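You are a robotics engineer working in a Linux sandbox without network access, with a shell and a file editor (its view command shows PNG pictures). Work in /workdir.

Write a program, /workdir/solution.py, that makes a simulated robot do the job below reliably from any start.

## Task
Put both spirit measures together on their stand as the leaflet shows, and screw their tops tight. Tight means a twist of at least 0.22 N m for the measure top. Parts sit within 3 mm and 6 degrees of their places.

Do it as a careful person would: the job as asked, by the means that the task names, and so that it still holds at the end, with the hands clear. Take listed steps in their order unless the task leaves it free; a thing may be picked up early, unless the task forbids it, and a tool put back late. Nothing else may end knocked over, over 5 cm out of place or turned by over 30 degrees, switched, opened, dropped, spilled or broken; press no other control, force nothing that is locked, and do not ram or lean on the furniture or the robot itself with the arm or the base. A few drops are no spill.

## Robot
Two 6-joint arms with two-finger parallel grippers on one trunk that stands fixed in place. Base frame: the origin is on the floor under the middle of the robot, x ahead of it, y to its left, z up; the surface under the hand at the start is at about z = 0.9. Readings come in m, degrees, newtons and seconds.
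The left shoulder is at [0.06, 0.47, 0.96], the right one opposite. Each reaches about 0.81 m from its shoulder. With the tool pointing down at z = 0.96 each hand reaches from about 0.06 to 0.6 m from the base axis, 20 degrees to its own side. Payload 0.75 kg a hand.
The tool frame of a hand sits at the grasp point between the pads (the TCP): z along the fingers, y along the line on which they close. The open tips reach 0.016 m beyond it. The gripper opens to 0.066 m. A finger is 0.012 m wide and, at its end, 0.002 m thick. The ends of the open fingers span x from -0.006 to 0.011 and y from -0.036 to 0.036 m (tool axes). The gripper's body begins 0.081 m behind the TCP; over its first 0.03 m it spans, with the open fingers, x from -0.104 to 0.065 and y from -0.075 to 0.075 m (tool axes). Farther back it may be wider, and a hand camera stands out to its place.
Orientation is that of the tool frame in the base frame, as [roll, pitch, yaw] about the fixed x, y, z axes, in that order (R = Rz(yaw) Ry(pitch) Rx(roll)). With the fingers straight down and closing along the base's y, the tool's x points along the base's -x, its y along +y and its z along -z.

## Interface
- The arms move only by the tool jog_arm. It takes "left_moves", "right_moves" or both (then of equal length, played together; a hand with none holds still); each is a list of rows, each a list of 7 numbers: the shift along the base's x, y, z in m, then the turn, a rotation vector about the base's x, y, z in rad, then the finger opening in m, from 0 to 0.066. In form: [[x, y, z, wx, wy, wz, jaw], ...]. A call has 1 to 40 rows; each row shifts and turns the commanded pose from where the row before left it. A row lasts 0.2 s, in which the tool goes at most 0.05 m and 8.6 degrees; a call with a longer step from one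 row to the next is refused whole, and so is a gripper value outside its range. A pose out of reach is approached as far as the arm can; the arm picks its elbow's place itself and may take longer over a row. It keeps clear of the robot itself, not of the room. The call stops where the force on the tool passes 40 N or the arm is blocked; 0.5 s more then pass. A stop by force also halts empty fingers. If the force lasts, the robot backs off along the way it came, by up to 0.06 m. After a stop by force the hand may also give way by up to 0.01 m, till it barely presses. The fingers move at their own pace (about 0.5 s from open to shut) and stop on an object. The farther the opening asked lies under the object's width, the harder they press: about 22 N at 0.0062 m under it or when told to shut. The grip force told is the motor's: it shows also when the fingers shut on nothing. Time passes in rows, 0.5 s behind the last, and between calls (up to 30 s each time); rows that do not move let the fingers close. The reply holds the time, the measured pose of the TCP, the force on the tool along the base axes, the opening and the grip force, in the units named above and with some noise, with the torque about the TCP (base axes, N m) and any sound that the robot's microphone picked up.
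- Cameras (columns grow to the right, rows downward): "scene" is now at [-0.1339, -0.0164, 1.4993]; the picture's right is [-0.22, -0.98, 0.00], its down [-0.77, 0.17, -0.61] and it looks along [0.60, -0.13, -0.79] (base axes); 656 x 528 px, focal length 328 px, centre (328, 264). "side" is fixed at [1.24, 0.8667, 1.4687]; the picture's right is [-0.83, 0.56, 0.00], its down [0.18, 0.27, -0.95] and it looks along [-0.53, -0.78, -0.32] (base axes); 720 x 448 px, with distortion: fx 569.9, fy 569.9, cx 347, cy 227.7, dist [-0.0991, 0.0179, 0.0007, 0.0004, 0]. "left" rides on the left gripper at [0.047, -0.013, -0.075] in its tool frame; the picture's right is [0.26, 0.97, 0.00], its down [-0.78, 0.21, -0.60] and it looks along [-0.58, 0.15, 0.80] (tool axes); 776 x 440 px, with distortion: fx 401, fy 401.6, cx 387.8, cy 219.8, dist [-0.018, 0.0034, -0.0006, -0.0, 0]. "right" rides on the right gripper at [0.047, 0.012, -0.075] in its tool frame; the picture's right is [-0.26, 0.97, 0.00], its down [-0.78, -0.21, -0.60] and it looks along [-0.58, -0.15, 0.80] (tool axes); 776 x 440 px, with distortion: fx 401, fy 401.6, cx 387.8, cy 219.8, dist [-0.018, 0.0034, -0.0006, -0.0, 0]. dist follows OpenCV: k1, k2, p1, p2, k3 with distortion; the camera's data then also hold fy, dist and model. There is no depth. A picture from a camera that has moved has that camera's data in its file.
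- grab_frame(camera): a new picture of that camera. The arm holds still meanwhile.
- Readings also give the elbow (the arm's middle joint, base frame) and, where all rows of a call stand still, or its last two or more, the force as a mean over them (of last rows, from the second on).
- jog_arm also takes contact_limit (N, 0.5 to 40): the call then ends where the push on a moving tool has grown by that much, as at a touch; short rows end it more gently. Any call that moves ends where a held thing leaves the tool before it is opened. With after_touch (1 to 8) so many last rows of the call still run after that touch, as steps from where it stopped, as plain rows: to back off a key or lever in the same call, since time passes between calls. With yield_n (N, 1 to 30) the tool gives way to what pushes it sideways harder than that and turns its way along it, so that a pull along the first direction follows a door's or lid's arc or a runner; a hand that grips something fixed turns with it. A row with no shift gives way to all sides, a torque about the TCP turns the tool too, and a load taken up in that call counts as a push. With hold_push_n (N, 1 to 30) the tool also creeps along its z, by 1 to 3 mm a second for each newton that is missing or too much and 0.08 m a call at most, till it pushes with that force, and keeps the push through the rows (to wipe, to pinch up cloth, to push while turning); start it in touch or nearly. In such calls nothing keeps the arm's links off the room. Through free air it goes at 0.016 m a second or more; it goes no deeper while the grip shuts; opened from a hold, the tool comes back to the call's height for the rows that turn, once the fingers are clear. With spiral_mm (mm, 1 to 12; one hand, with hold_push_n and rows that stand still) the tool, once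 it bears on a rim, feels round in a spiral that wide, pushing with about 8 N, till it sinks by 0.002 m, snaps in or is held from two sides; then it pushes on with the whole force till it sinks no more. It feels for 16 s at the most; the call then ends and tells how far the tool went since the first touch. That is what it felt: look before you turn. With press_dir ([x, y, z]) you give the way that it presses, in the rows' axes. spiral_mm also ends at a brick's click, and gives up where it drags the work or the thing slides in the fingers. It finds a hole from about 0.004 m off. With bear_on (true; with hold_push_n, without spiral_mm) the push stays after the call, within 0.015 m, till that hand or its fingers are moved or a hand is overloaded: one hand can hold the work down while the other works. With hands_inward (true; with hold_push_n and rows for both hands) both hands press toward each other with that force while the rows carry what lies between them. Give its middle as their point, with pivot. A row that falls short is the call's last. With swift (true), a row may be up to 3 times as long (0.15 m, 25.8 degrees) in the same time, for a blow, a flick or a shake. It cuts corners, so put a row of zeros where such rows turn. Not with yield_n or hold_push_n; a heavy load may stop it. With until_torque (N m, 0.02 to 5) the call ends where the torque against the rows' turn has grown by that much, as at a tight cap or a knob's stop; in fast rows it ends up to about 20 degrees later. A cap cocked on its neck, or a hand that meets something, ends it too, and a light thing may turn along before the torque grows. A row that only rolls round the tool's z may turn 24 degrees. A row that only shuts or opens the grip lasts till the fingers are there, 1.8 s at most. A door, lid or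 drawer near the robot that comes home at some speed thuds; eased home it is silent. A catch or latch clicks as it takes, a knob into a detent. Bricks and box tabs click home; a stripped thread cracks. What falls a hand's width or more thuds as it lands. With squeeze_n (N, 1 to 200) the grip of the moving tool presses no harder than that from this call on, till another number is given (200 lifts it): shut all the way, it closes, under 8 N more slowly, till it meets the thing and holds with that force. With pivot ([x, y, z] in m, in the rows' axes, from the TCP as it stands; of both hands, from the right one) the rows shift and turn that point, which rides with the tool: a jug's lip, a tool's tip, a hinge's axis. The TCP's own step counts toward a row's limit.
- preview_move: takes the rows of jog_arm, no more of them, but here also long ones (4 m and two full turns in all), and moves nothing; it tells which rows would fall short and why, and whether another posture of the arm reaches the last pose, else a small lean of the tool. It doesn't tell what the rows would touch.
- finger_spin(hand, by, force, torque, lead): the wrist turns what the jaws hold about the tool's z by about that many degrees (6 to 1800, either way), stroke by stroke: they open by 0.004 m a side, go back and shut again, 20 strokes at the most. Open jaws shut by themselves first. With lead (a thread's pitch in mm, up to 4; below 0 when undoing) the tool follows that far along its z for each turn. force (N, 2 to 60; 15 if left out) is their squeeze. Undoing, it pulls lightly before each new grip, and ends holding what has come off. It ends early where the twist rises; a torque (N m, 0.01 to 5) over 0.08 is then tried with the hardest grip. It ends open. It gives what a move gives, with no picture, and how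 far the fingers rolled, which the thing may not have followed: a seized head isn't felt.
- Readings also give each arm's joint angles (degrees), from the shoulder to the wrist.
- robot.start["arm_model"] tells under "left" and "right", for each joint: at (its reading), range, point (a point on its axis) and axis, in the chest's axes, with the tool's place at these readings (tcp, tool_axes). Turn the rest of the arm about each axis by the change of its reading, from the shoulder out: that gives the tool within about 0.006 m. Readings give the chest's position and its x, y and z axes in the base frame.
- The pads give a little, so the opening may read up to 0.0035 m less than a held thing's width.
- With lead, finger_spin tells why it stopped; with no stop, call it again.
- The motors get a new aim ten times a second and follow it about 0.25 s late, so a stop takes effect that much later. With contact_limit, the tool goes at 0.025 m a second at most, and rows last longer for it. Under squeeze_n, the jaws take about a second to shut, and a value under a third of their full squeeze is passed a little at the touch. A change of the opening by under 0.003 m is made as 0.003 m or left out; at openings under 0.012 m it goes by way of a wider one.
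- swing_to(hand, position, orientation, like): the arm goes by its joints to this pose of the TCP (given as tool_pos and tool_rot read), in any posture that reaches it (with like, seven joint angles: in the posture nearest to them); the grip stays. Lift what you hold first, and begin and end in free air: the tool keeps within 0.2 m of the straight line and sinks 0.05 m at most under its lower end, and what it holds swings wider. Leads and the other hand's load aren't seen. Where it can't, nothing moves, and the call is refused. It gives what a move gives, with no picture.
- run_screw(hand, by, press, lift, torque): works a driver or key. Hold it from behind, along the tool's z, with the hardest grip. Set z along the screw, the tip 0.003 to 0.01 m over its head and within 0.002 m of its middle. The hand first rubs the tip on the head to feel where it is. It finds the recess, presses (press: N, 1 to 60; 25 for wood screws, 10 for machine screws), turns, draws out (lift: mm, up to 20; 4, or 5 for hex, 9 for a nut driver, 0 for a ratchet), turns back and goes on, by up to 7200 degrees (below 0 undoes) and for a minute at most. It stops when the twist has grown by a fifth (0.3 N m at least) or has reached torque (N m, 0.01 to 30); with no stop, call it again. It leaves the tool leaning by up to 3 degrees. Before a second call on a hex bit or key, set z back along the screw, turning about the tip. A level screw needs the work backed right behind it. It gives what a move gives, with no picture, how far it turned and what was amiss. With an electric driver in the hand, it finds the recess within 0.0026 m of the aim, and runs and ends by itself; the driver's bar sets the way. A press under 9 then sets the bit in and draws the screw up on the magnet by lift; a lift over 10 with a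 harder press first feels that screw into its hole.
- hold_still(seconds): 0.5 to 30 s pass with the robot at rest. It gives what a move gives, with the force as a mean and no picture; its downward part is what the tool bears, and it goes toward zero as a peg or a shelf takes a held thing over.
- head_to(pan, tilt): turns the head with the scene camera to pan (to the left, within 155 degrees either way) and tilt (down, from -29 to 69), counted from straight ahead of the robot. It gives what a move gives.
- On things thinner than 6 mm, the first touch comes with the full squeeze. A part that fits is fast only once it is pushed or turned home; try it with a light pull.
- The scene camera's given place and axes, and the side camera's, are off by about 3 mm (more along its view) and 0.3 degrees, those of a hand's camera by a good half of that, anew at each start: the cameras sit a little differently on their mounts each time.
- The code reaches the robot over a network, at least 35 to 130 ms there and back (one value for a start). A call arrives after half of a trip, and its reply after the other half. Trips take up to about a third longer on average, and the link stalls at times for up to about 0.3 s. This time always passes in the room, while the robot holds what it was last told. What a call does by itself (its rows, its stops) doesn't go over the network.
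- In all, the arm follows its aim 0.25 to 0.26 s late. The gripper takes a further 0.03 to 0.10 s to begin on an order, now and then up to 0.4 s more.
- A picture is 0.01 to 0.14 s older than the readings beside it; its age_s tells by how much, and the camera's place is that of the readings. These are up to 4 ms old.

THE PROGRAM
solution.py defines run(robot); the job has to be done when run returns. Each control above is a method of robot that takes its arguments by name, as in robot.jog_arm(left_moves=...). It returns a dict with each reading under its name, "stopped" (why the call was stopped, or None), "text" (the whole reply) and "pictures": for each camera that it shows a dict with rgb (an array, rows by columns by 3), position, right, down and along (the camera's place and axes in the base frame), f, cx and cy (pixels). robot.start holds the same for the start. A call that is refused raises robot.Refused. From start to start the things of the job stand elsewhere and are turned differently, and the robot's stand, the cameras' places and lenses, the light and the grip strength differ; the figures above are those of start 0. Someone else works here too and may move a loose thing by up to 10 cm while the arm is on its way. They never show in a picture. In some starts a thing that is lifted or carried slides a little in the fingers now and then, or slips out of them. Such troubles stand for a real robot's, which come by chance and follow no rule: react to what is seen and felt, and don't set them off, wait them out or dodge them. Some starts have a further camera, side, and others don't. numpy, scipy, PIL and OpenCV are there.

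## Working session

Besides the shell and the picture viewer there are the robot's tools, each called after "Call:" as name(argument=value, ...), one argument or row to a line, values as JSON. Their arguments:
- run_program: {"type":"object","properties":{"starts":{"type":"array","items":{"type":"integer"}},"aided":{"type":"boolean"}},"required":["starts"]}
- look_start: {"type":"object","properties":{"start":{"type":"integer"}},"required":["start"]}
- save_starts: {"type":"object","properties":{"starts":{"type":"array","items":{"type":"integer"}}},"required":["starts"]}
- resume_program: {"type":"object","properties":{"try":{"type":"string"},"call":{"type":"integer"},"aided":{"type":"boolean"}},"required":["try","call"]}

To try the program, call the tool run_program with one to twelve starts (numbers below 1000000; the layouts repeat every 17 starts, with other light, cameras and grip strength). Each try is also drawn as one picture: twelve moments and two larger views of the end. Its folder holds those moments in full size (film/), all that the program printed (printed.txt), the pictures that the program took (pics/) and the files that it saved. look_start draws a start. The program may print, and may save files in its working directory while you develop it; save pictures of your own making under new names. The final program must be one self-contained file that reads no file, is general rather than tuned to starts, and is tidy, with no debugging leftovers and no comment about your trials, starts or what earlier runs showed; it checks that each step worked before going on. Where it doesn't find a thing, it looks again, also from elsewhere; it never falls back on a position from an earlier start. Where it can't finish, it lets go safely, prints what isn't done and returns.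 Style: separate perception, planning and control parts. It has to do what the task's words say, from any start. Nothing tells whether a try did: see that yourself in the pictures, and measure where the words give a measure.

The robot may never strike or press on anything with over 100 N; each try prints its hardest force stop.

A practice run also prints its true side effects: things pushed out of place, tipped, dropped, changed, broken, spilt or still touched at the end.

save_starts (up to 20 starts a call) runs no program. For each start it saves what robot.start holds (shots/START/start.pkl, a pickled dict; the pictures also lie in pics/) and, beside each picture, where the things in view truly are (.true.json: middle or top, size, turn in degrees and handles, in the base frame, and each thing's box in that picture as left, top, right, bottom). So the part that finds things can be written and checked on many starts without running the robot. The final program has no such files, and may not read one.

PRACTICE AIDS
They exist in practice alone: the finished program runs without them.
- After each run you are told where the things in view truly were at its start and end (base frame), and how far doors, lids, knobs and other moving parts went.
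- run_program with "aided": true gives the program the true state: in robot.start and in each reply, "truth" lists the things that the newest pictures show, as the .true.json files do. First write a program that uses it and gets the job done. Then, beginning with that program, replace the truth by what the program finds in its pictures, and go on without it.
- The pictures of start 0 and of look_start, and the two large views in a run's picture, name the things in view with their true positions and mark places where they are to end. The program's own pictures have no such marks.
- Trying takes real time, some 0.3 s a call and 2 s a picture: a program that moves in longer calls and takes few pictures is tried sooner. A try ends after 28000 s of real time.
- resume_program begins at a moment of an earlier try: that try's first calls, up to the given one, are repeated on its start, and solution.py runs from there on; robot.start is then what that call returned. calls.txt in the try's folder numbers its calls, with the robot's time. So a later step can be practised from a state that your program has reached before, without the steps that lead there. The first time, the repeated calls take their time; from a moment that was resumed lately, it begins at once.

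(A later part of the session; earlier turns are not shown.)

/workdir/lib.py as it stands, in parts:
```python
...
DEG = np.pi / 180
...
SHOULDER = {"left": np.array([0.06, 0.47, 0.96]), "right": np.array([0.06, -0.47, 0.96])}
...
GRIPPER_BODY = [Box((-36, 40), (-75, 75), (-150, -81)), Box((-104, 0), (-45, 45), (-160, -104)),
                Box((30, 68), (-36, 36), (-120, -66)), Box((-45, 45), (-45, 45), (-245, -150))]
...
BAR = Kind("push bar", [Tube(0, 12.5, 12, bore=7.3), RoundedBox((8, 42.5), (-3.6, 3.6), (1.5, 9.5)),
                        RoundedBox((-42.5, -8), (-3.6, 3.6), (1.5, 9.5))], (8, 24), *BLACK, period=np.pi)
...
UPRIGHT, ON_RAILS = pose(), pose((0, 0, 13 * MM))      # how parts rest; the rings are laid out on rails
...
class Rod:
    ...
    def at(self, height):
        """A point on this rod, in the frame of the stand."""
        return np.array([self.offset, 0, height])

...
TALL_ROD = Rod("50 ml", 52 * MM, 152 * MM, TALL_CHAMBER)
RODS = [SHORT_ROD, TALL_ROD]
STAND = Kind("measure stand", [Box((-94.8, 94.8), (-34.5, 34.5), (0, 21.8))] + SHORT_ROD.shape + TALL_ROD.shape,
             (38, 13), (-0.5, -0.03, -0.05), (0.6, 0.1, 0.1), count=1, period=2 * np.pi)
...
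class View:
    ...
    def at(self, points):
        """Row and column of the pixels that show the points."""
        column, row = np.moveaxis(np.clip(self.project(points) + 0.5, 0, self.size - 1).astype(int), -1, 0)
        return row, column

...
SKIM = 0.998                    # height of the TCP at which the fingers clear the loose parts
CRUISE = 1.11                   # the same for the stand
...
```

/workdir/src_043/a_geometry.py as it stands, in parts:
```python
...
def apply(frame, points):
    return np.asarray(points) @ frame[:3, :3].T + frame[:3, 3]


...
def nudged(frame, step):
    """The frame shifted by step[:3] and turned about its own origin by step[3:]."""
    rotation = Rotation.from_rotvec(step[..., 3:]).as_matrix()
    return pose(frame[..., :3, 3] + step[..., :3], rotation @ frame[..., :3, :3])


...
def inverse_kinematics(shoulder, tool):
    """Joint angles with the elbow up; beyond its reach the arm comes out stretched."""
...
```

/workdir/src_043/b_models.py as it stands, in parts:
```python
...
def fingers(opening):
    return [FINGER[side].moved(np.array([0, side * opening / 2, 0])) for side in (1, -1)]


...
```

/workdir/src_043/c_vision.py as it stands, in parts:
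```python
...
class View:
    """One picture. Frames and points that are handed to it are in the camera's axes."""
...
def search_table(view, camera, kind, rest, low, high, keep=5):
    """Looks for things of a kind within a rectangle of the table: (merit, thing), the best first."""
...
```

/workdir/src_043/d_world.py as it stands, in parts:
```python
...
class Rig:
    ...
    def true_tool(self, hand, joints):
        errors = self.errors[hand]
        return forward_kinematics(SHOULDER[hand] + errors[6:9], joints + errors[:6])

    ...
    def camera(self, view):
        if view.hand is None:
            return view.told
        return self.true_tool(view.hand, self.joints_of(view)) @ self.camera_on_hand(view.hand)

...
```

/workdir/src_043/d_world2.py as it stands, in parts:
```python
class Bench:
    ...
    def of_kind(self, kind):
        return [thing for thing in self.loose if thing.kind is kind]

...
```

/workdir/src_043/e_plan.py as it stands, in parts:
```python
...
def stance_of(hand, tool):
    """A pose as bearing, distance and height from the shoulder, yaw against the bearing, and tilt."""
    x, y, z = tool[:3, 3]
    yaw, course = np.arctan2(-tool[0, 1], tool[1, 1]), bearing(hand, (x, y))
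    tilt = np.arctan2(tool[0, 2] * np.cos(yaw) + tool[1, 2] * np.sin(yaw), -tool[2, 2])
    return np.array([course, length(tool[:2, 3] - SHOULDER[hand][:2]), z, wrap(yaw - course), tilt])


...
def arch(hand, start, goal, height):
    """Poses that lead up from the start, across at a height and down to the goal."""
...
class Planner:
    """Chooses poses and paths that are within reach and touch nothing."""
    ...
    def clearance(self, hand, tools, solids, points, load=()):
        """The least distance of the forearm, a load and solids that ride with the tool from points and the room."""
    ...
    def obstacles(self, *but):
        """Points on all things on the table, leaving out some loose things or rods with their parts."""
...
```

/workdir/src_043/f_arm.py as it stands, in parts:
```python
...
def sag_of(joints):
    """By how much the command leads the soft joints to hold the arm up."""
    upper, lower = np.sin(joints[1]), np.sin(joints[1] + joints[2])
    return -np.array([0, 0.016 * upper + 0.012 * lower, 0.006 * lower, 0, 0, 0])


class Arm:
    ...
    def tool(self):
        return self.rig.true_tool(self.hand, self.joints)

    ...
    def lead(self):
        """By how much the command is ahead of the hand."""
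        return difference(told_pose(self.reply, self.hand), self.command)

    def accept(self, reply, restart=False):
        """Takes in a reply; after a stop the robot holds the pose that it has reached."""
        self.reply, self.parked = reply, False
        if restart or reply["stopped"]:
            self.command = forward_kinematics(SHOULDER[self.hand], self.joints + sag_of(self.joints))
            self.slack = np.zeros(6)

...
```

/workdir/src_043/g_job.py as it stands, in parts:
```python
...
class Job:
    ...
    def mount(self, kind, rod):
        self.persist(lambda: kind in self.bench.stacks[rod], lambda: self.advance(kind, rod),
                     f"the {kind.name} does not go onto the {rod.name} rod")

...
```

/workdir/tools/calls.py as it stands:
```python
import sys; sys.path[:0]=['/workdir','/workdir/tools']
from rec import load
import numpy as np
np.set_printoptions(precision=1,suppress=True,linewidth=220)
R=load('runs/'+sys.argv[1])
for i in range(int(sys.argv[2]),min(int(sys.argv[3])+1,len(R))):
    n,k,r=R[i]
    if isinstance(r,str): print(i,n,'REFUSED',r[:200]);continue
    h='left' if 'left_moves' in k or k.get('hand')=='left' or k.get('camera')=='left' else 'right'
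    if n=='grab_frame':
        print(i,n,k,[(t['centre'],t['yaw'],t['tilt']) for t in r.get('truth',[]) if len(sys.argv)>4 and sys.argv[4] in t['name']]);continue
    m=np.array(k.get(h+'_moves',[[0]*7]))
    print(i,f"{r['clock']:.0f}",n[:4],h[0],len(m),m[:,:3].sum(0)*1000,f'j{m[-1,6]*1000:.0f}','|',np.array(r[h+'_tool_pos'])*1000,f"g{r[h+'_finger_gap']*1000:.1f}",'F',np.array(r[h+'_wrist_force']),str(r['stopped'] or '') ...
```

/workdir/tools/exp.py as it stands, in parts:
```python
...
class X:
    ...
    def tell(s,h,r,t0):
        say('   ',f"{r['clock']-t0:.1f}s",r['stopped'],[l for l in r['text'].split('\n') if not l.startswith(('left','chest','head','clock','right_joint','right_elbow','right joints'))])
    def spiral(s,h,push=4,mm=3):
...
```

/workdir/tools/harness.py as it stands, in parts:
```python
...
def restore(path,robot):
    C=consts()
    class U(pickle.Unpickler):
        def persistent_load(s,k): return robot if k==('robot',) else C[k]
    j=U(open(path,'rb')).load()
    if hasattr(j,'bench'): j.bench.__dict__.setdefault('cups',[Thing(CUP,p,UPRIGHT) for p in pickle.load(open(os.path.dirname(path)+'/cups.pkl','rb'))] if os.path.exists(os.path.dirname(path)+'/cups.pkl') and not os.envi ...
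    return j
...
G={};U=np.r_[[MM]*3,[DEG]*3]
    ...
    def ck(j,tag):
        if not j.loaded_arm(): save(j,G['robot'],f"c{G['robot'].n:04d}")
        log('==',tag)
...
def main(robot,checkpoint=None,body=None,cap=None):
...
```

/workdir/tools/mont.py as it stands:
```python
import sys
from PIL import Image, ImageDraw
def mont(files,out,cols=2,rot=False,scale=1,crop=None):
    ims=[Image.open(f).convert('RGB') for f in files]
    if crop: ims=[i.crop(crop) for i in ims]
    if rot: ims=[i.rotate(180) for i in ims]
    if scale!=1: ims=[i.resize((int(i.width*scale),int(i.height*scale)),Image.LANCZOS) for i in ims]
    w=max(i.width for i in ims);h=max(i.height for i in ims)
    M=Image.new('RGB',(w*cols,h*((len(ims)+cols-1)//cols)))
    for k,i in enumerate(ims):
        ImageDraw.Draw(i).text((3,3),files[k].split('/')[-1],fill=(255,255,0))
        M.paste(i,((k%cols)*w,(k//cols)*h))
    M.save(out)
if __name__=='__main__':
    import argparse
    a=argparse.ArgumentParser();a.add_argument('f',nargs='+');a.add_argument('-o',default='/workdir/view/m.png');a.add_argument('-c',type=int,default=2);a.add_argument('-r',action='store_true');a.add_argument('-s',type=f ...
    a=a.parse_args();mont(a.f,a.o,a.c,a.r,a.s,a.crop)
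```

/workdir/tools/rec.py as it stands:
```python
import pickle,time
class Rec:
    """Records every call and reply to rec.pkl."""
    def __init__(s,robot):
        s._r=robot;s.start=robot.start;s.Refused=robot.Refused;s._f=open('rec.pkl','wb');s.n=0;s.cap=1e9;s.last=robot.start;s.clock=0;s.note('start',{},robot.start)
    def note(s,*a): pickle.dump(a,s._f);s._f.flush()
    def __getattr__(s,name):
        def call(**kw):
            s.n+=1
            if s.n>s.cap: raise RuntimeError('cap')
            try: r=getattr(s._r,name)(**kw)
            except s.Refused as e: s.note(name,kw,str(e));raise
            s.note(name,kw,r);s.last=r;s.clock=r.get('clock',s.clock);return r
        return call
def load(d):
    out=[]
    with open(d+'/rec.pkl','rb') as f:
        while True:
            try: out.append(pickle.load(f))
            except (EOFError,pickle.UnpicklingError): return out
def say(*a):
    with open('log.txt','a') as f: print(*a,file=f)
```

```bash
cd /workdir; D=runs/043_start173; python tools/mont.py $D/pics/259_left.png $D/pics/268_right.png $D/pics/274_right.png $D/pics/276_right.png $D/pics/279_right.png $D/pics/285_left.png -c 2 -s 0.8 -r; python tools/calls.py 043_start173 224 258
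```

```text
224 grab_frame {'camera': 'left'} []
225 447 jog_ l 8 [ 13.  -14.9 -47.5] j0 | [525.9 -18.5 925.5] g24.1 F [-8.4  9.6 -0.7] 
226 448 jog_ l 4 [ -0.5   0.2 -10.1] j0 | [526.4 -18.7 919.9] g24.1 F [-3.6  4.9  0.8] 
227 449 jog_ l 2 [0. 0. 0.] j36 | [525.9 -18.7 918.8] g36.1 F [-5.6  6.1 -0.8] 
228 450 jog_ l 3 [-1.3  1.  47.2] j36 | [524.3 -17.8 932.6] g36.1 F [-0.5  1.1 -3.2] 
229 452 jog_ l 2 [ 0.9 -0.8 -7.7] j36 | [524.5 -19.1 946.4] g36.1 F [-6.6  7.3 -2.6] 
230 459 jog_ l 33 [-244.7  497.2  191.5] j36 | [ 285.1  476.2 1153.8] g36.1 F [ 2.5 -0.4  2. ] 
231 466 jog_ r 31 [ 227.2  458.3 -151.4] j66 | [ 488.6  -30.8 1019.7] g62.9 F [ -6.5 -25.6  10.1] 
232 grab_frame {'camera': 'right'} []
233 467 jog_ r 2 [0. 0. 0.] j66 | [ 488.6  -30.7 1019.7] g62.9 F [ -5.9 -24.5  10.6] 
234 469 jog_ r 8 [ 7.3 -4.5 78.6] j66 | [ 476.7  -13.4 1073.8] g65.7 F [ -6.7 -10.4  -4.3] 
235 470 jog_ r 4 [  8.7 -24.9  38.6] j66 | [ 487.7  -31.  1088.6] g65.7 F [ 7.1 11.3  3.4] 
236 471 jog_ r 2 [ 1.7 -2.9 12.4] j66 | [ 490.4  -33.5 1098.5] g65.7 F [ 1.4  2.7 -1.7] 
237 474 jog_ r 13 [-141.7 -136.   -20.6] j66 | [ 348.5 -170.9 1099.3] g65.7 F [3.5 5.  1.9] 
238 grab_frame {'camera': 'right'} []
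239 480 jog_ r 11 [ 85.6  16.8 -55.6] j66 | [ 427.4 -160.8 1050.4] g65.7 F [-5.  -2.8 -0.8] 
240 grab_frame {'camera': 'right'} []
241 485 jog_ r 17 [ 91.  194.  -89.5] j46 | [ 523.9   15.9 1031.6] g45.3 F [-0.6 -6.4  3.9] 
242 grab_frame {'camera': 'right'} []
243 486 jog_ r 2 [0. 0. 0.] j46 | [ 524.    16.  1031.7] g45.3 F [ 0.9 -6.7  3.7] 
244 488 jog_ r 8 [-51.3 -54.8  58.3] j46 | [ 468.8  -26.2 1069.7] g45.6 F [8.9 8.8 1.9] 
245 490 jog_ r 4 [38.3 21.6 14.5] j46 | [ 500.3   -8.1 1101.4] g45.6 F [-6.3 -5.3 -3.4] 
246 496 jog_ r 30 [-301.5 -432.   -48.2] j46 | [ 201.7 -441.1 1062.5] g45.6 F [4.7 0.9 1.7] 
247 501 jog_ l 20 [  56.9 -290.2  -38.3] j66 | [ 337.3  187.9 1115.7] g66.0 F [-4.1  5.5 -3.3] 
248 grab_frame {'camera': 'left'} []
249 507 jog_ l 13 [ 102.6  -99.5 -116.6] j66 | [438.4  90.3 995.1] g66.0 F [-4.3  4.8 -0.4] 
250 grab_frame {'camera': 'left'} []
251 510 jog_ l 9 [103.  -37.4 -46.1] j46 | [542.5  51.6 953.1] g45.6 F [-10.8  12.2   2.8] 
252 grab_frame {'camera': 'left'} []
253 513 jog_ l 5 [ -1.2   6.1 -32. ] j46 | [543.   50.3 943.5] g45.3 F [-3.1  1.6 17.9] 
254 514 jog_ l 3 [ -1.9   7.7 -18.5] j46 | [541.2  50.9 942.4] g45.2 F [-4.5 -0.2 25. ] 
255 515 jog_ l 3 [  0.4   6.9 -16.4] j46 | [540.2  51.7 942. ] g45.2 F [-7.7  1.3 32.8] 
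256 518 jog_ l 10 [  0.7   4.9 -21.4] j46 | [540.5  50.9 942.8] g45.3 F [-1.7  2.4  2.1] stopped in row 8 (left hand): the force on the tool passed its limit at 41 N (the readings are from after the stop); the commanded
257 518 jog_ l 2 [0. 0. 0.] j46 | [540.5  50.9 942.9] g45.4 F [-1.7  2.3  2.3] 
258 522 jog_ l 14 [ -7.9   2.2 138.7] j46 | [ 535.7   53.6 1087. ] g46.0 F [-8.6  8.9 -5.3] 
```

View /workdir/view/m.png

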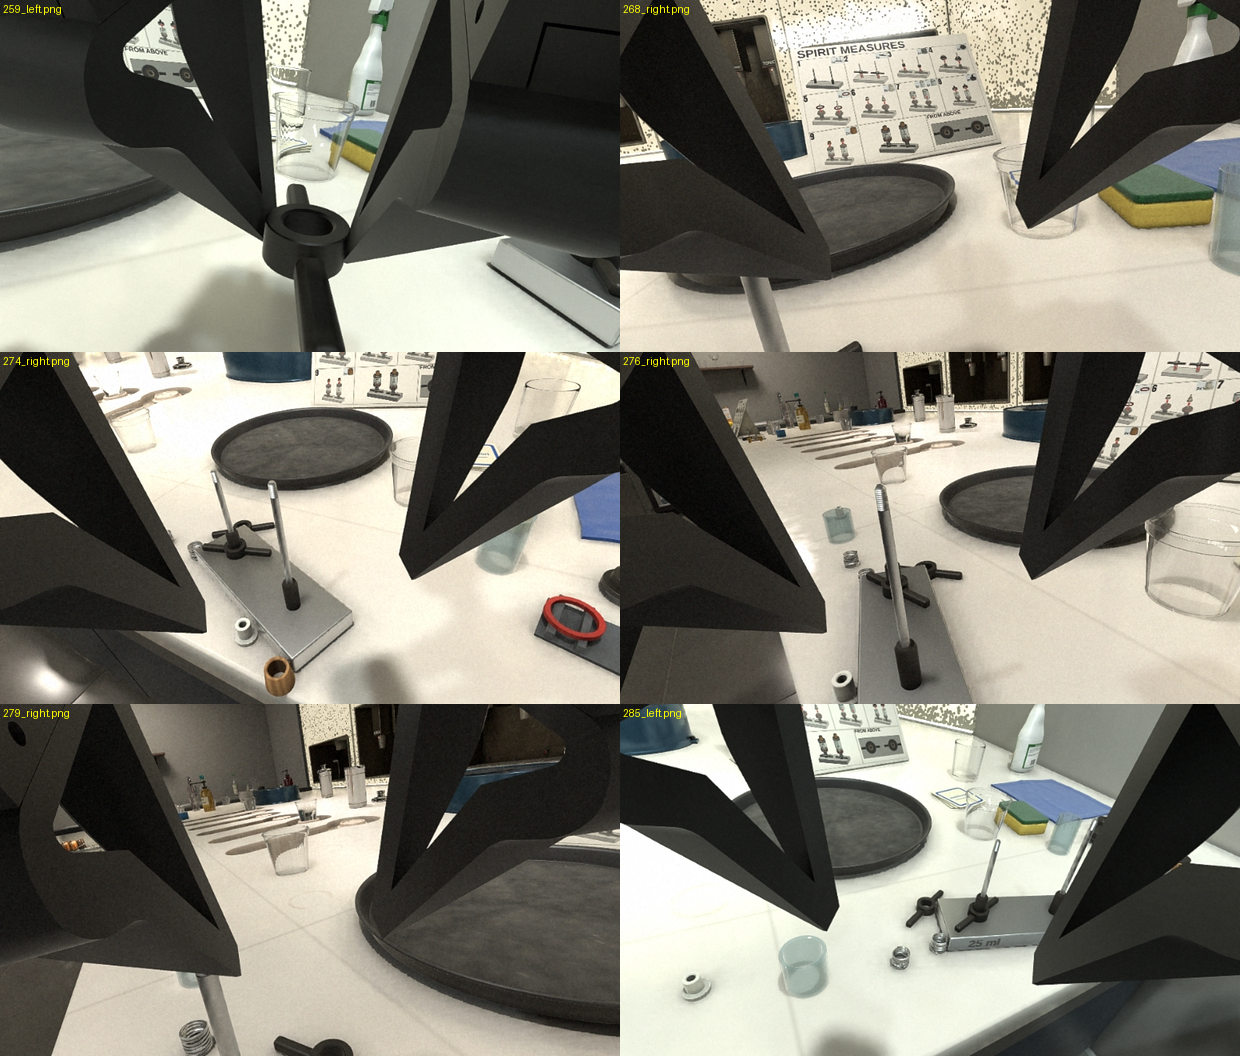

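```bash
cd /workdir; cat tools/replay.py; cat tools/rec.py; cat src/c_vision.py | sed -n 150,267p
```

```text
"""Replays the replies of a recorded run to the present program (open loop), as long as the calls match in kind."""
import sys,os,pickle,resource,time; sys.path[:0]=['/workdir','/workdir/tools']
import harness,lib
class Done(BaseException): pass
class Fake:
    class Refused(Exception): pass
    def __init__(s,d,upto): s.f=open(d+'/rec.pkl','rb');s.start=pickle.load(s.f)[2];s.left=upto
    def __getattr__(s,name):
        def call(**kw):
            n,k,r=pickle.load(s.f);s.left-=1
            if n!=name or s.left<0: raise Done(n,name)
            return r
        return call
if __name__=='__main__':
    d=os.path.abspath(sys.argv[1]);os.makedirs('/tmp/rp',exist_ok=True);os.chdir('/tmp/rp');open('log.txt','w')
    try: harness.main(Fake(d,int(sys.argv[2])))
    except Done as e: print('done',e)
    print(open('log.txt').read()[-1500:],resource.getrusage(0).ru_maxrss/1e3,'MB',time.process_time())
import pickle,time
class Rec:
    """Records every call and reply to rec.pkl."""
    def __init__(s,robot):
        s._r=robot;s.start=robot.start;s.Refused=robot.Refused;s._f=open('rec.pkl','wb');s.n=0;s.cap=1e9;s.last=robot.start;s.clock=0;s.note('start',{},robot.start)
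    def note(s,*a): pickle.dump(a,s._f);s._f.flush()
    def __getattr__(s,name):
        def call(**kw):
            s.n+=1
            if s.n>s.cap: raise RuntimeError('cap')
            try: r=getattr(s._r,name)(**kw)
            except s.Refused as e: s.note(name,kw,str(e));raise
            s.note(name,kw,r);s.last=r;s.clock=r.get('clock',s.clock);return r
        return call
def load(d):
    out=[]
    with open(d+'/rec.pkl','rb') as f:
        while True:
            try: out.append(pickle.load(f))
            except (EOFError,pickle.UnpicklingError): return out
def say(*a):
    with open('log.txt','a') as f: print(*a,file=f)

def fit_shape(view, shape, frame, doubt, reaches=(6, 4, 3, 2, 2), expected=None):
    """Draws the outline of a shape onto the edges of a picture.

    doubt is the covariance of the frame around the expected one (by default, the first guess).
    The outline may also swell or shrink a little, since no model has quite the true size.
    """
    expected = frame if expected is None else expected
    for reach in reaches:
        points, normals, share = view.outline(shape, frame)
        if len(points) < 10:
            return Fit(frame, np.zeros((6, 7)), 0.0, share)
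        seen = apply(frame, points)
        miss, clarity = view.nearest_edges(view.project(seen), normals, reach)
        slope = np.c_[normals, -(normals * seen[:, :2]).sum(1) / seen[:, 2]] * view.focal[0] / seen[:, 2:]
        spokes = seen - seen.mean(0)
        swell = (slope * spokes).sum(1) * 0.2 * MM / length(spokes).mean()
        slope = np.c_[swell, slope, np.cross(seen - frame[:3, 3], slope)]
        prior, pull = block_diag(1, np.linalg.inv(doubt)), np.r_[0, difference(frame, expected)]
        step, worth = np.zeros(7), min(1.0, 40 / len(points)) / 0.35 ** 2
        for _ in range(4):
            weight = worth * clarity / (1 + ((miss - slope @ step) / (0.3 * reach)) ** 2)
            step = np.linalg.solve(slope.T @ (slope * weight[:, None]) + prior,
                                   slope.T @ (weight * miss) + prior @ pull)
        frame = nudged(frame, step[1:])
    equations = np.c_[slope, miss - slope[:, 1:] @ step[1:]] * np.sqrt(weight)[:, None]
    evidence = np.linalg.qr(np.vstack([np.eye(1, 8), equations]), mode="r")[1:7, 1:]
    on_edge = np.minimum(clarity * 2.5, 1) * np.exp(-0.5 * ((miss - slope @ step) / 0.9) ** 2)
    return Fit(frame, evidence, float(on_edge.mean()), share)


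def locate(view, shape, frame, doubt, trials=3000, starts=3):
    """Finds a shape that is expected at a frame, trying many poses within the doubt first."""
    chance, root = np.random.default_rng(0), np.linalg.cholesky(doubt)
    blur = np.sqrt(doubt[0, 0] + doubt[1, 1]) * view.focal[0] / frame[2, 3]
    slack = int(np.clip(blur / 6, 2, 4))
    draws = chance.normal(size=(trials, 6)) * 1.3
    scores = np.concatenate([view.scores(shape, frame, some @ root.T, slack)
                             for some in np.array_split(draws, 1 + trials // 2000)])
    fits = []
    for draw in draws[np.argsort(-scores)[:starts]]:
        near = draw + chance.normal(size=(400, 6)) * np.geomspace(0.03, 0.4, 400)[:, None]
        best = near[view.scores(shape, frame, near @ root.T, slack).argmax()]
        fits.append(fit_shape(view, shape, nudged(frame, root @ best), doubt, (2 * slack, 4, 3, 2, 2), frame))
    return max(fits, key=lambda fit: fit.support * np.sqrt(fit.share))


def doubt_of(frame, shift, tilt, spin=None):
    """A covariance for a nudge of a frame, from spreads along and about its own axes."""
    spreads = np.r_[np.broadcast_to(shift, 3), np.broadcast_to(tilt, 2), tilt if spin is None else spin]
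    both = np.kron(np.eye(2), frame[:3, :3])
    return both @ np.diag(spreads ** 2) @ both.T


def tint_of(view, kind, frame):
    """The middling tint of the part of a thing that is in view, or None."""
    points = apply(frame, kind.skin[~hidden(kind.shape, kind.skin, inverse(frame)[:3, 3])])
    points = points[view.shows(points)]
    return np.median(view.tints_at(points), 0) if len(points) > 3 else None


def colour_match(view, thing, frame):
    """From 0 to 1: how well a thing on the table has its colour, against the table round it."""
    kind, angle = thing.kind, np.linspace(0, 2 * np.pi, 24, endpoint=False)
    around = np.vstack([np.c_[np.cos(angle) * r, np.sin(angle) * r, 0 * angle]
                        for r in kind.radius + np.array([0.012, 0.025, 0.04])])
    around = apply(frame @ inverse(thing.rest), around)
    own, around = tint_of(view, kind, frame), view.tints_at(around[view.shows(around)])
    if own is None or len(around) < 4:
        return 0.0
    table = np.median(around[around[:, 0] >= np.median(around[:, 0])], 0)
    off = length((own - table - kind.colour) / kind.spread)
    return float(np.exp(-0.5 * max(off - 1.5, 0) ** 2))


def merit_of(view, thing, fit):
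    """About 1 where such a thing truly is, by its outline and its colour."""
    return fit.support / thing.kind.contrast * colour_match(view, thing, fit.frame)


def likely_places(view, into, kind, rest, low, high):
    """Places on the table where the picture has the colour of a kind, grouped into small cells."""
    step, probes = 2.5 * MM if kind is not STAND else 5 * MM, apply(rest, kind.probes)
    places = np.stack(np.meshgrid(np.arange(low[0], high[0], step), np.arange(low[1], high[1], step),
                                  [TABLE]), -1).reshape(-1, 3)
    seen = apply(into, places + probes.mean(0))
    pixels, farthest = view.project(seen), 0.55 if view.hand else 1.3
    places = places[((pixels > 0) & (pixels < view.size)).all(1) & (length(seen) < farthest)]
    alike = length((view.tints_at(apply(into, places[:, None] + probes)) - kind.colour) / kind.spread) < 2.6
    places = places[alike.mean(1) > 0.3]
    places = places[view.shows(apply(into, places + probes.mean(0)))]
    cells, members = np.unique(np.floor(places[:, :2] / 0.05), axis=0, return_inverse=True)
    return [places[members.ravel() == k] * (1, 1, 0) for k in range(len(cells))]


def search_table(view, camera, kind, rest, low, high, keep=5):
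    """Looks for things of a kind within a rectangle of the table: (merit, thing), the best first."""
    into, guesses = inverse(camera), []
    oriented = Thing(kind, np.zeros(3), rest).oriented
    for places in likely_places(view, into, kind, rest, low, high):
        middle = places.mean(0)
        steps = np.c_[(places - middle) @ into[:3, :3].T, 0 * places]
        for yaw in np.arange(0, np.pi if kind.period else 2 * np.pi, 10 * DEG) if oriented else [0.0]:
            scores = view.scores(kind.shape, into @ on_table(middle + (0, 0, yaw)) @ rest, steps)
            guesses.append((scores.max(), Thing(kind, places[scores.argmax()] + (0, 0, yaw), rest)))
    finds = []
    for score, thing in sorted(guesses, key=lambda guess: -guess[0]):
        if score < 0.2 or len(finds) >= keep:
            break
        frame = into @ thing.frame
        if all(thing.distance(other.place) > 0.015 for _, other in finds) and colour_match(view, thing, frame) > 0.05:
            doubt = doubt_of(into, (0.01, 0.01, 0.003), 0.7 * DEG, 10 * DEG if oriented else 0.01 * DEG)
            fit = fit_shape(view, kind.shape, frame, doubt, (4, 3, 2, 2))
            thing.place = place_of(camera @ fit.frame @ inverse(rest))
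            finds.append((merit_of(view, thing, fit), thing))
    return sorted(finds, key=lambda find: -find[0])
```

```bash
cd /workdir; cat > /tmp/t1.py <<'E'
import sys,os,pickle; sys.path[:0]=['/workdir','/workdir/tools']
import harness,lib; from lib import *
from rec import load
np.set_printoptions(precision=1,suppress=True,linewidth=200)
R=load('/workdir/runs/043_start173')
j=harness.restore('/workdir/runs/043_start173/c0211.ck',None)
b,p=j.bench,j.planner
print(b.stand.place*(1000,1000,1/DEG),[apply(b.stand.frame,r.at(r.tip))*1000 for r in RODS])
bar=b.of_kind(BAR)[0]
n,k,r=R[231]
rows=np.array(k['right_moves'])
a=j.arms['right']
print(a.tool[:3,3]*1000,stance_of('right',a.tool))
cmd=a.command.copy()
for row in rows:
    cmd=nudged(cmd,row[:6])
    t=j.rig.true_tool('right',inverse_kinematics(SHOULDER['right'],cmd))
    print(t[:3,3]*1000,stance_of('right',t)[3:]/DEG,round(p.clearance('right',[t],fingers(.066)+GRIPPER_BODY,p.obstacles())*1000,1))
for i in (259,260,261,262,293,294,295): print(i,R[i][0],{k:v for k,v in R[i][1].items() if 'moves' not in k})
for i in range(255,320):
    if R[i][0]=='grab_frame' and R[i][1]['camera']=='scene':
        v=View(R[i][2]['pictures']['scene'])
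        print(i,[(round(m,2),t.place*(1000,1000,1/DEG)) for m,t in search_table(v,b.rig.camera(v),STAND,UPRIGHT,(0.2,-0.4),(0.75,0.4),keep=3)])
E
python /tmp/t1.py
```

```text
[ 451.2 -256.9 -102.1] [array([ 462.1, -206.1, 1026. ]), array([ 440.3, -307.7, 1052. ])]
[ 317.6 -328.  1104.5] [ 0.5  0.3  1.1 -0.1  0.3]
[ 362.9 -370.  1113.3] [ 2.4 21. ] 50.0
[ 378.  -364.1 1107.8] [ 2.7 22.4] 50.0
[ 393.1 -357.3 1102.3] [ 2.9 23.7] 50.0
[ 407.9 -349.6 1096.8] [ 2.9 25.1] 39.8
[ 422.5 -340.9 1091.4] [ 2.7 26.5] 28.1
[ 437.8 -331.3 1088.4] [ 2.5 28.3] 17.6
[ 452.4 -320.7 1084.6] [ 2.1 30. ] 12.0
[ 466.  -309.4 1079.3] [ 1.7 31.4] 21.8
[ 479.1 -297.1 1074. ] [ 1.2 32.8] 31.1
[ 491.7 -284.  1068.7] [ 0.6 34.3] 39.8
[ 503.8 -270.  1063.5] [-0.1 35.7] 33.8
[ 515.3 -255.2 1058.2] [-0.8 37.1] 19.7
[ 526.2 -239.6 1053. ] [-1.6 38.6] 19.5
[ 536.4 -223.3 1047.7] [-2.4 40. ] 29.1
[ 545.8 -206.2 1042.5] [-3.3 41.5] 21.4
[ 554.5 -188.4 1037.3] [-4.2 42.9] 7.9
[ 562.4 -169.9 1032. ] [-5.2 44.3] 10.4
[ 569.5 -150.8 1026.7] [-6.2 45.7] 18.1
[ 575.7 -131.1 1021.4] [-7.2 47.1] 25.3
[ 581.  -110.8 1016.1] [-8.3 48.5] 31.9
[ 585.3  -90.  1010.7] [-9.3 49.8] 38.0
[ 588.7  -68.7 1005.3] [-10.4  51.1] 43.5
[591.  -47.  999.8] [-11.5  52.4] 49.1
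[592.4 -24.9 994.2] [-12.6  53.6] 50.0
[592.6  -2.3 988.5] [-13.7  54.8] 46.8
[591.3  19.7 982.2] [-14.8  55.7] 35.3
[587.4  42.5 975.4] [-15.4  56.7] 32.8
[578.4  54.8 967.9] [-16.7  58. ] 27.0
[578.4  54.8 967.9] [-16.7  58. ] 27.0
[578.4  54.8 967.9] [-16.7  58. ] 27.0
[578.4  54.8 967.9] [-16.7  58. ] 27.0
259 jog_arm {}
260 head_to {'pan': 0, 'tilt': 48}
261 grab_frame {'camera': 'scene'}
262 jog_arm {}
293 jog_arm {}
294 head_to {'pan': 0, 'tilt': 48}
295 grab_frame {'camera': 'scene'}
261 [(1.09, array([480.7, -37. ,  72.5])), (0.84, array([495.1, -39. ,  80.8])), (0.58, array([401.7, -13.6,  78.5]))]
295 [(1.08, array([480.7, -37. ,  72.4])), (0.85, array([495.3, -39.1,  80.6])), (0.58, array([401. , -13.8,  77.8]))]
315 [(1.08, array([480.8, -37. ,  72.4])), (0.84, array([495.4, -39. ,  80.7])), (0.59, array([401.2, -14. ,  77.9]))]
```

```bash
cd /workdir; cat > /tmp/t1.py <<'E'
import sys,os,pickle; sys.path[:0]=['/workdir','/workdir/tools']
import harness,lib; from lib import *
from rec import load
np.set_printoptions(precision=1,suppress=True,linewidth=200)
R=load('/workdir/runs/043_start173')
j=harness.restore('/workdir/runs/043_start173/c0211.ck',None)
b,p=j.bench,j.planner
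print(b.stand.place*(1000,1000,1/DEG),[apply(b.stand.frame,r.at(r.tip))*1000 for r in RODS])
bar=b.of_kind(BAR)[0];bar.place=np.r_[.5198,-.0215,0]
n,k,r=R[231]
rows=np.array(k['right_moves'])
a=j.arms['right'];a.accept(R[230][2],True)
print(a.tool[:3,3]*1000,stance_of('right',a.tool))
cmd=a.command.copy()
for row in rows:
    cmd=nudged(cmd,row[:6])
    q=inverse_kinematics(SHOULDER['right'],cmd)
    t=j.rig.true_tool('right',q-sag_of(q))
    print(t[:3,3]*1000,stance_of('right',t)[3:]/DEG,round(p.clearance('right',[t],fingers(.066)+GRIPPER_BODY,p.obstacles())*1000,1),round(p.clearance('right',[t],fingers(.066),p.obstacles())*1000,1))
goal=t
for h in (0, SKIM + 0.015, 1.06, CRUISE, CRUISE + 0.03):
    poses=arch('right',a.tool,goal,h)
    print(h,len(poses),np.array([p.clearance('right',[t],fingers(.066)+GRIPPER_BODY,p.obstacles())*1000 for t in poses]))
E
python /tmp/t1.py
```

```text
[ 451.2 -256.9 -102.1] [array([ 462.1, -206.1, 1026. ]), array([ 440.3, -307.7, 1052. ])]
[ 231.7 -462.4 1152.3] [ 0.   0.2  1.2 -0.1  0. ]
[ 253.6 -456.4 1137.8] [-5.  0.] 50.0 50.0
[ 268.4 -450.4 1132. ] [-5.8  1.4] 50.0 50.0
[ 283.  -443.5 1126.2] [-6.6  2.7] 50.0 50.0
[ 297.3 -435.7 1120.4] [-7.5  4.1] 50.0 50.0
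[ 311.4 -427.  1114.6] [-8.4  5.5] 50.0 50.0
[ 326.2 -417.2 1111.2] [-9.4  7.3] 50.0 50.0
[ 340.4 -406.5 1107. ] [-10.3   8.9] 50.0 50.0
[ 353.5 -395.  1101.2] [-11.3  10.3] 50.0 50.0
[ 366.1 -382.7 1095.4] [-12.4  11.6] 50.0 50.0
[ 378.3 -369.5 1089.6] [-13.4  13. ] 50.0 50.0
[ 389.9 -355.4 1083.8] [-14.5  14.3] 46.6 46.6
[ 400.9 -340.6 1077.9] [-15.5  15.7] 33.8 33.8
[ 411.3 -325.1 1072. ] [-16.6  17. ] 21.4 21.4
[ 421.  -308.7 1066.1] [-17.7  18.3] 28.9 28.9
[ 430.1 -291.7 1060.2] [-18.8  19.7] 13.4 13.4
[ 438.4 -274.1 1054.2] [-19.9  21. ] -2.8 -2.8
[ 446.  -255.8 1048.2] [-21.   22.3] 3.4 3.4
[ 452.7 -236.9 1042.1] [-22.2  23.6] 4.3 4.3
[ 458.7 -217.5 1036. ] [-23.3  24.8] 17.7 17.7
[ 463.7 -197.6 1029.9] [-24.5  26.1] 22.8 22.8
[ 468.  -177.2 1023.8] [-25.6  27.4] 3.7 3.7
[ 471.3 -156.4 1017.6] [-26.8  28.6] -1.7 -1.7
[ 473.7 -135.3 1011.4] [-28.   29.8] 12.9 12.9
[ 475.2 -113.9 1005.1] [-29.2  31.1] 29.0 29.0
[475.8 -92.2 998.9] [-30.4  32.3] 42.0 45.5
[475.  -71.3 992.3] [-31.8  33.3] 50.0 50.0
[473.7 -49.2 986. ] [-33.   34.6] 50.0 50.0
[471.5 -27.1 979.8] [-34.3  35.8] 44.5 44.5
[471.5 -27.1 979.8] [-34.3  35.8] 44.5 44.5
[471.5 -27.1 979.8] [-34.3  35.8] 44.5 44.5
[471.5 -27.1 979.8] [-34.3  35.8] 44.5 44.5
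0 30 [50.  50.  50.  50.  50.  50.  50.  50.  50.  50.  50.  47.1 35.2 25.8 18.6  3.9 -1.7  9.9  8.2 24.7 16.1 -1.1  0.1 14.5 29.4 38.9 50.  50.  44.6 44.5]
1.013 32 [50.  50.  50.  50.  50.  50.  50.  50.  50.  50.  50.  42.5 30.8 25.7 13.6  5.3 12.5 25.1 19.6 21.1  5.3  7.9 21.  36.6 50.  50.  50.  50.  50.  50.  44.6 44.5]
1.06 34 [50.  50.  50.  50.  50.  50.  50.  50.  50.  50.  50.  50.  50.  44.  37.3 30.4 23.4 35.7 46.7 39.7 32.6 31.6 35.9 49.9 50.  50.  50.  50.  50.  50.  50.  50.  44.6 44.5]
1.11 36 [50.  50.  50.  50.  50.  50.  50.  50.  50.  50.  50.  50.  50.  50.  50.  50.  50.  50.  50.  50.  50.  50.  50.  50.  50.  50.  50.  50.  50.  50.  50.  50.  50.  50.  44.6 44.5]
1.1400000000000001 37 [50.  50.  50.  50.  50.  50.  50.  50.  50.  50.  50.  50.  50.  50.  50.  50.  50.  50.  50.  50.  50.  50.  50.  50.  50.  50.  50.  50.  50.  50.  50.  50.  50.  50.  50.  44.6 44.5]
```

```bash
cd /workdir; cat > tools/replay2.py <<'E'
"""replay2.replay(DIR, ckN, upto): open-loop replay from a checkpoint; returns the job."""
import sys,os,pickle; sys.path[:0]=['/workdir','/workdir/tools']
import harness,lib
from rec import load
class Done(BaseException): pass
class Fake:
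    class Refused(Exception): pass
    def __init__(s,R,n,upto): s.R=R;s.start=R[n][2];s.i=n;s.upto=upto
    def __getattr__(s,name):
        def call(**kw):
            s.i+=1
            n,k,r=s.R[s.i]
            if n!=name or s.i>s.upto: raise Done(s.i,n,name)
            return r
        return call
def replay(d,ck,upto,body=None):
    R=load('/workdir/runs/'+d);os.makedirs('/tmp/rp',exist_ok=True);os.chdir('/tmp/rp');open('log.txt','w')
    harness.Rec.note=lambda *a:0
    try: harness.main(Fake(R,int(ck[1:5]),upto),d+'/'+ck,body,cap=3000)
    except Done as e: print('done',e)
    return R
E
cat > /tmp/t2.py <<'E'
import sys; sys.path[:0]=['/workdir','/workdir/tools']
import replay2,harness; from lib import *
old=Planner.route
def route(p,hand,start,goal,opening,load=()):
    poses=old(p,hand,start,goal,opening,load)
    if hand=='right':
        print(harness.G['robot'].n,hand,opening,load,len(poses),goal[:3,3]*1000,stance_of(hand,goal)[3:]/DEG)
        for h in (0, SKIM + 0.015, 1.06, CRUISE, CRUISE + 0.03):
            poses2=arch(hand,start,goal,h)
            print(h,len(poses2),np.array([p.clearance(hand,[t],fingers(opening)+GRIPPER_BODY,p.obstacles())*1000 for t in poses2]).round())
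    return poses
Planner.route=route
replay2.replay('043_start173','c0211',232,lambda j:j.mount(BAR,TALL_ROD))
E
python /tmp/t2.py; cat /tmp/rp/log.txt
```

```text
211 right 0.0657 () 10 [ 260. -470. 1150.] [0. 0.]
0 10 [50. 50. 50. 50. 50. 50. 50. 50. 50. 50.]
1.013 10 [50. 50. 50. 50. 50. 50. 50. 50. 50. 50.]
1.06 10 [50. 50. 50. 50. 50. 50. 50. 50. 50. 50.]
1.11 11 [50. 50. 50. 50. 50. 50. 50. 50. 50. 50. 50.]
1.1400000000000001 12 [50. 50. 50. 50. 50. 50. 50. 50. 50. 50. 50. 50.]
230 right 0.066 () 29 [407.8 -36.  998. ] [-43.9  35. ]
0 29 [50. 50. 50. 50. 50. 50. 50. 50. 50. 50. 50. 50. 50. 45. 36. 28. 22. 31. 37. 32. 28. 24. 30. 47. 50. 50. 50. 47. 47.]
1.013 30 [50. 50. 50. 50. 50. 50. 50. 50. 50. 50. 50. 50. 50. 41. 32. 24. 29. 39. 33. 29. 25. 31. 49. 50. 50. 50. 50. 50. 47. 47.]
1.06 33 [50. 50. 50. 50. 50. 50. 50. 50. 50. 50. 50. 50. 50. 48. 43. 38. 40. 50. 50. 50. 49. 45. 50. 50. 50. 50. 50. 50. 50. 50. 50. 47. 47.]
1.11 35 [50. 50. 50. 50. 50. 50. 50. 50. 50. 50. 50. 50. 50. 50. 50. 50. 50. 50. 50. 50. 50. 50. 50. 50. 50. 50. 50. 50. 50. 50. 50. 50. 50. 47. 47.]
1.1400000000000001 36 [50. 50. 50. 50. 50. 50. 50. 50. 50. 50. 50. 50. 50. 50. 50. 50. 50. 50. 50. 50. 50. 50. 50. 50. 50. 50. 50. 50. 50. 50. 50. 50. 50. 50. 47. 47.]
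done (233, 'jog_arm', 'jog_arm')
 211     0 == push bar 50 ml
 211     0 pick push bar left [577.7 420.2] [ 0.3 35. ]
 214   428   see 1.04 (0.24) (0.25) [-1.3  0.6  0.6] 
 216   430   see 1.09 (0.19) (0.20) [-3.   0.4  2.6] 
 219   435   reach 3 [ 0.2 -0.5  1. ]
 222   439   held 0.62 0.62 [-0.1  0.3  0.5 -0.4 -1.4  0.7] gap 24.1
 224   444   held 0.67 0.67 [-0.2 -0.  -0.  -0.4 -1.2  0.5] gap 24.1
 226   448   let go z -0.3 gap 24.1
 229   452   down [519.8 -21.5]
 229   452 pick push bar right [519.8 -21.5] [-37.1  35. ]
 232   466   see 0.00 (0.00) (0.00) [0. 0. 0.] []
 232   466 !! Setback pick_up the part is not where it was
 232   466   draw back
```

```bash
cd /workdir; python tools/calls.py 043_start173 196 214; cat > /tmp/t2.py <<'E'
import sys; sys.path[:0]=['/workdir','/workdir/tools']
import replay2,harness; from lib import *
old=Arm.follow
def follow(a,poses,*x,**k):
    prev=a.joints
    bias=inverse_kinematics(SHOULDER[a.hand],a.command)-prev-sag_of(prev)-a.slack
    print(harness.G['robot'].n,a.hand,'bias',bias*1000,'lead',a.lead[:3]*1000,'err',a.rig.errors[a.hand][:9]*1000,'tool',a.tool[:3,3]*1000)
    return old(a,poses,*x,**k)
Arm.follow=follow
R=replay2.replay('043_start173','c0211',232,lambda j:j.mount(BAR,TALL_ROD))
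for i in (211,212,213,214,230,231): print(i,R[i][2]['right_tool_pos'],R[i][2]['right_joint angles'],R[i][2]['right_wrist_force'],R[i][2]['right_elbow'])
E
python /tmp/t2.py
```

```text
196 395 jog_ r 8 [-48.5  25.9  62.5] j30 | [ 403.9 -228.5 1004.5] g29.7 F [ 1.4  0.5 -3.6] 
197 398 jog_ r 14 [-66.4 -66.   98.3] j66 | [ 340.6 -291.5 1108.7] g65.7 F [ 1.8  0.5 -2.7] 
198 grab_frame {'camera': 'right'} []
199 400 jog_ r 4 [ 3.7 -1.1  1.4] j66 | [ 343.6 -291.1 1113.1] g65.7 F [3.4 3.7 3.2] 
200 grab_frame {'camera': 'right'} []
201 403 jog_ r 11 [  60.2   43.5 -114. ] j30 | [ 401.8 -252.1 1007.4] g29.7 F [ 0.4 -1.   2.4] 
202 406 jog_ r 14 [ 47.   -2.2 -47.1] j30 | [ 445.6 -255.5  956. ] g29.7 F [-4.7 -2.4 -1.2] 
203 408 jog_ r 2 [0. 0. 0.] j0 | [ 445.5 -253.3  955.9] g13.8 F [-6.5 -3.   0.6] 
204 409 jog_ r 6 [ -8.9 -32.5   6.9] j0 | [ 436.5 -272.6  956.6] g13.8 F [ 6.  15.4 -1.6] 
205 411 jog_ r 4 [  5.5 -11.8 -11.2] j0 | [ 438.7 -278.6  955.8] g13.8 F [-5.4 13.6  7. ] 
206 412 jog_ r 3 [ 6.1 -5.   2.9] j0 | [ 443.7 -288.9  955.9] g13.8 F [-5.8  9.   0.2] 
207 413 jog_ r 3 [-4.5 13.7  1.3] j0 | [ 444.2 -288.9  956.1] g13.8 F [-3.6  0.2  1.7] 
208 414 jog_ r 2 [0. 0. 0.] j30 | [ 445.3 -289.4  956.3] g29.7 F [-0.8  1.3  1.6] 
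209 416 jog_ r 8 [-51.9   5.6  61.8] j30 | [ 394.6 -282.8 1007.1] g29.7 F [ 1.3  0.3 -4.4] 
210 420 jog_ r 12 [-68.4 -41.   97.9] j66 | [ 329.  -321.7 1108.1] g65.7 F [ 1.1  0.5 -2.4] 
211 grab_frame {'camera': 'right'} []
212 424 jog_ r 10 [ -85.3 -141.6   33.4] j66 | [ 245.1 -465.5 1148.9] g65.7 F [ 1.4  0.4 -3.4] 
213 428 jog_ l 16 [ 200.2  -58.1 -144.1] j66 | [478.9 420.5 998.9] g65.7 F [-0.1  1.1  2.8] 
214 grab_frame {'camera': 'left'} []
211 right bias [-150.8  -24.7   -3.9  -43.9  -34.6  -79.5] lead [ 22.8 -50.1  24.2] err [-22.5  -3.7  -4.5  57.3  67.   16.9   1.7  -3.1  -1.3] tool [ 317.6 -328.  1104.5]
212 left bias [-79.9 -64.8 -25.8 -64.8  84.8 -82.3] lead [-32.  -28.3  27.1] err [-18.1   1.1  -4.3  29.3   6.2 -42.9  -1.7   3.1  -0.2] tool [ 281.   482.7 1141.5]
214 left bias [ -65.7 -115.3   45.5  -35.1   35.1  -14.3] lead [-27.5 -29.   24.7] err [-19.1   0.8  -5.8  30.3   7.5 -43.5  -1.7   3.2  -0.6] tool [476.9 419.3 999.4]
216 left bias [ -44.7 -111.1   79.   -87.4    3.4   59.4] lead [-23.4 -27.9  31.6] err [-19.1   4.4  -5.7  26.8   5.4 -45.4  -1.7   4.2   1.1] tool [578.3 415.6 955.7]
217 left bias [ -45.9 -114.2   89.7  -97.2    0.6   69. ] lead [-27.5 -27.8  25.4] err [-19.1   4.4  -5.7  26.8   5.4 -45.4  -1.7   4.2   1.1] tool [576.6 422.9 928.2]
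218 left bias [ -46.2 -115.4   85.8  -94.1    5.6   68. ] lead [-28.  -27.9  26.2] err [-19.1   4.4  -5.7  26.8   5.4 -45.4  -1.7   4.2   1.1] tool [573.4 421.6 924.9]
220 left bias [ -41.2 -116.    87.4  -98.1    4.2   71.6] lead [-27.2 -27.7  26.8] err [-19.1   4.4  -5.7  26.8   5.4 -45.4  -1.7   4.2   1.1] tool [573.7 419.5 920.2]
222 left bias [ -42.6 -116.    77.   -69.3    5.1   35.6] lead [-24.8 -27.9  48.4] err [-19.1   4.4  -5.7  26.8   5.4 -45.4  -1.7   4.2   1.1] tool [570.7 417.5 951.3]
224 left bias [-47.3  -4.4 -56.2 -51.3  34.9   0.2] lead [-28.  -30.9  34. ] err [-19.1   4.4  -5.7  26.8   5.4 -45.4  -1.7   4.2   1.1] tool [506.2  -5.4 973.3]
225 left bias [-45.   -3.9 -57.5 -52.2  39.2   6.8] lead [-27.2 -31.2  34.5] err [-19.1   4.4  -5.7  26.8   5.4 -45.4  -1.7   4.2   1.1] tool [518.  -20.1 925.2]
227 left bias [-44.6 -15.4 -34.7 -53.4  17.6   7.9] lead [-27.6 -30.8  31.2] err [-19.1   4.4  -5.7  26.8   5.4 -45.4  -1.7   4.2   1.1] tool [517.9 -20.3 918.5]
228 left bias [-44.9  -9.4 -79.9 -49.7  51.2   0.1] lead [-27.3 -30.7  64.5] err [-19.1   4.4  -5.7  26.8   5.4 -45.4  -1.7   4.2   1.1] tool [516.5 -19.3 932.3]
229 left bias [-44.6  -1.2 -86.5 -44.6  52.7  -6.3] lead [-26.6 -30.2  43. ] err [-19.1   4.4  -5.7  26.8   5.4 -45.4  -1.7   4.2   1.1] tool [516.7 -20.5 946.1]
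230 right bias [-151.5   61.8  -64.7  -87.1  -54.9 -122.5] lead [ 21.4 -47.9  16.9] err [-21.3  -3.8  -4.4  57.3  66.9  16.9   1.7  -4.2  -1.3] tool [ 232.9 -463.1 1149.2]
done (233, 'jog_arm', 'jog_arm')Traceback (most recent call last):
  File "/tmp/t2.py", line 11, in <module>
    for i in (211,212,213,214,230,231): print(i,R[i][2]['right_tool_pos'],R[i][2]['right_joint angles'],R[i][2]['right_wrist_force'],R[i][2]['right_elbow'])
                                                ~~~~~~~^^^^^^^^^^^^^^^^^^
KeyError: 'right_tool_pos'
```

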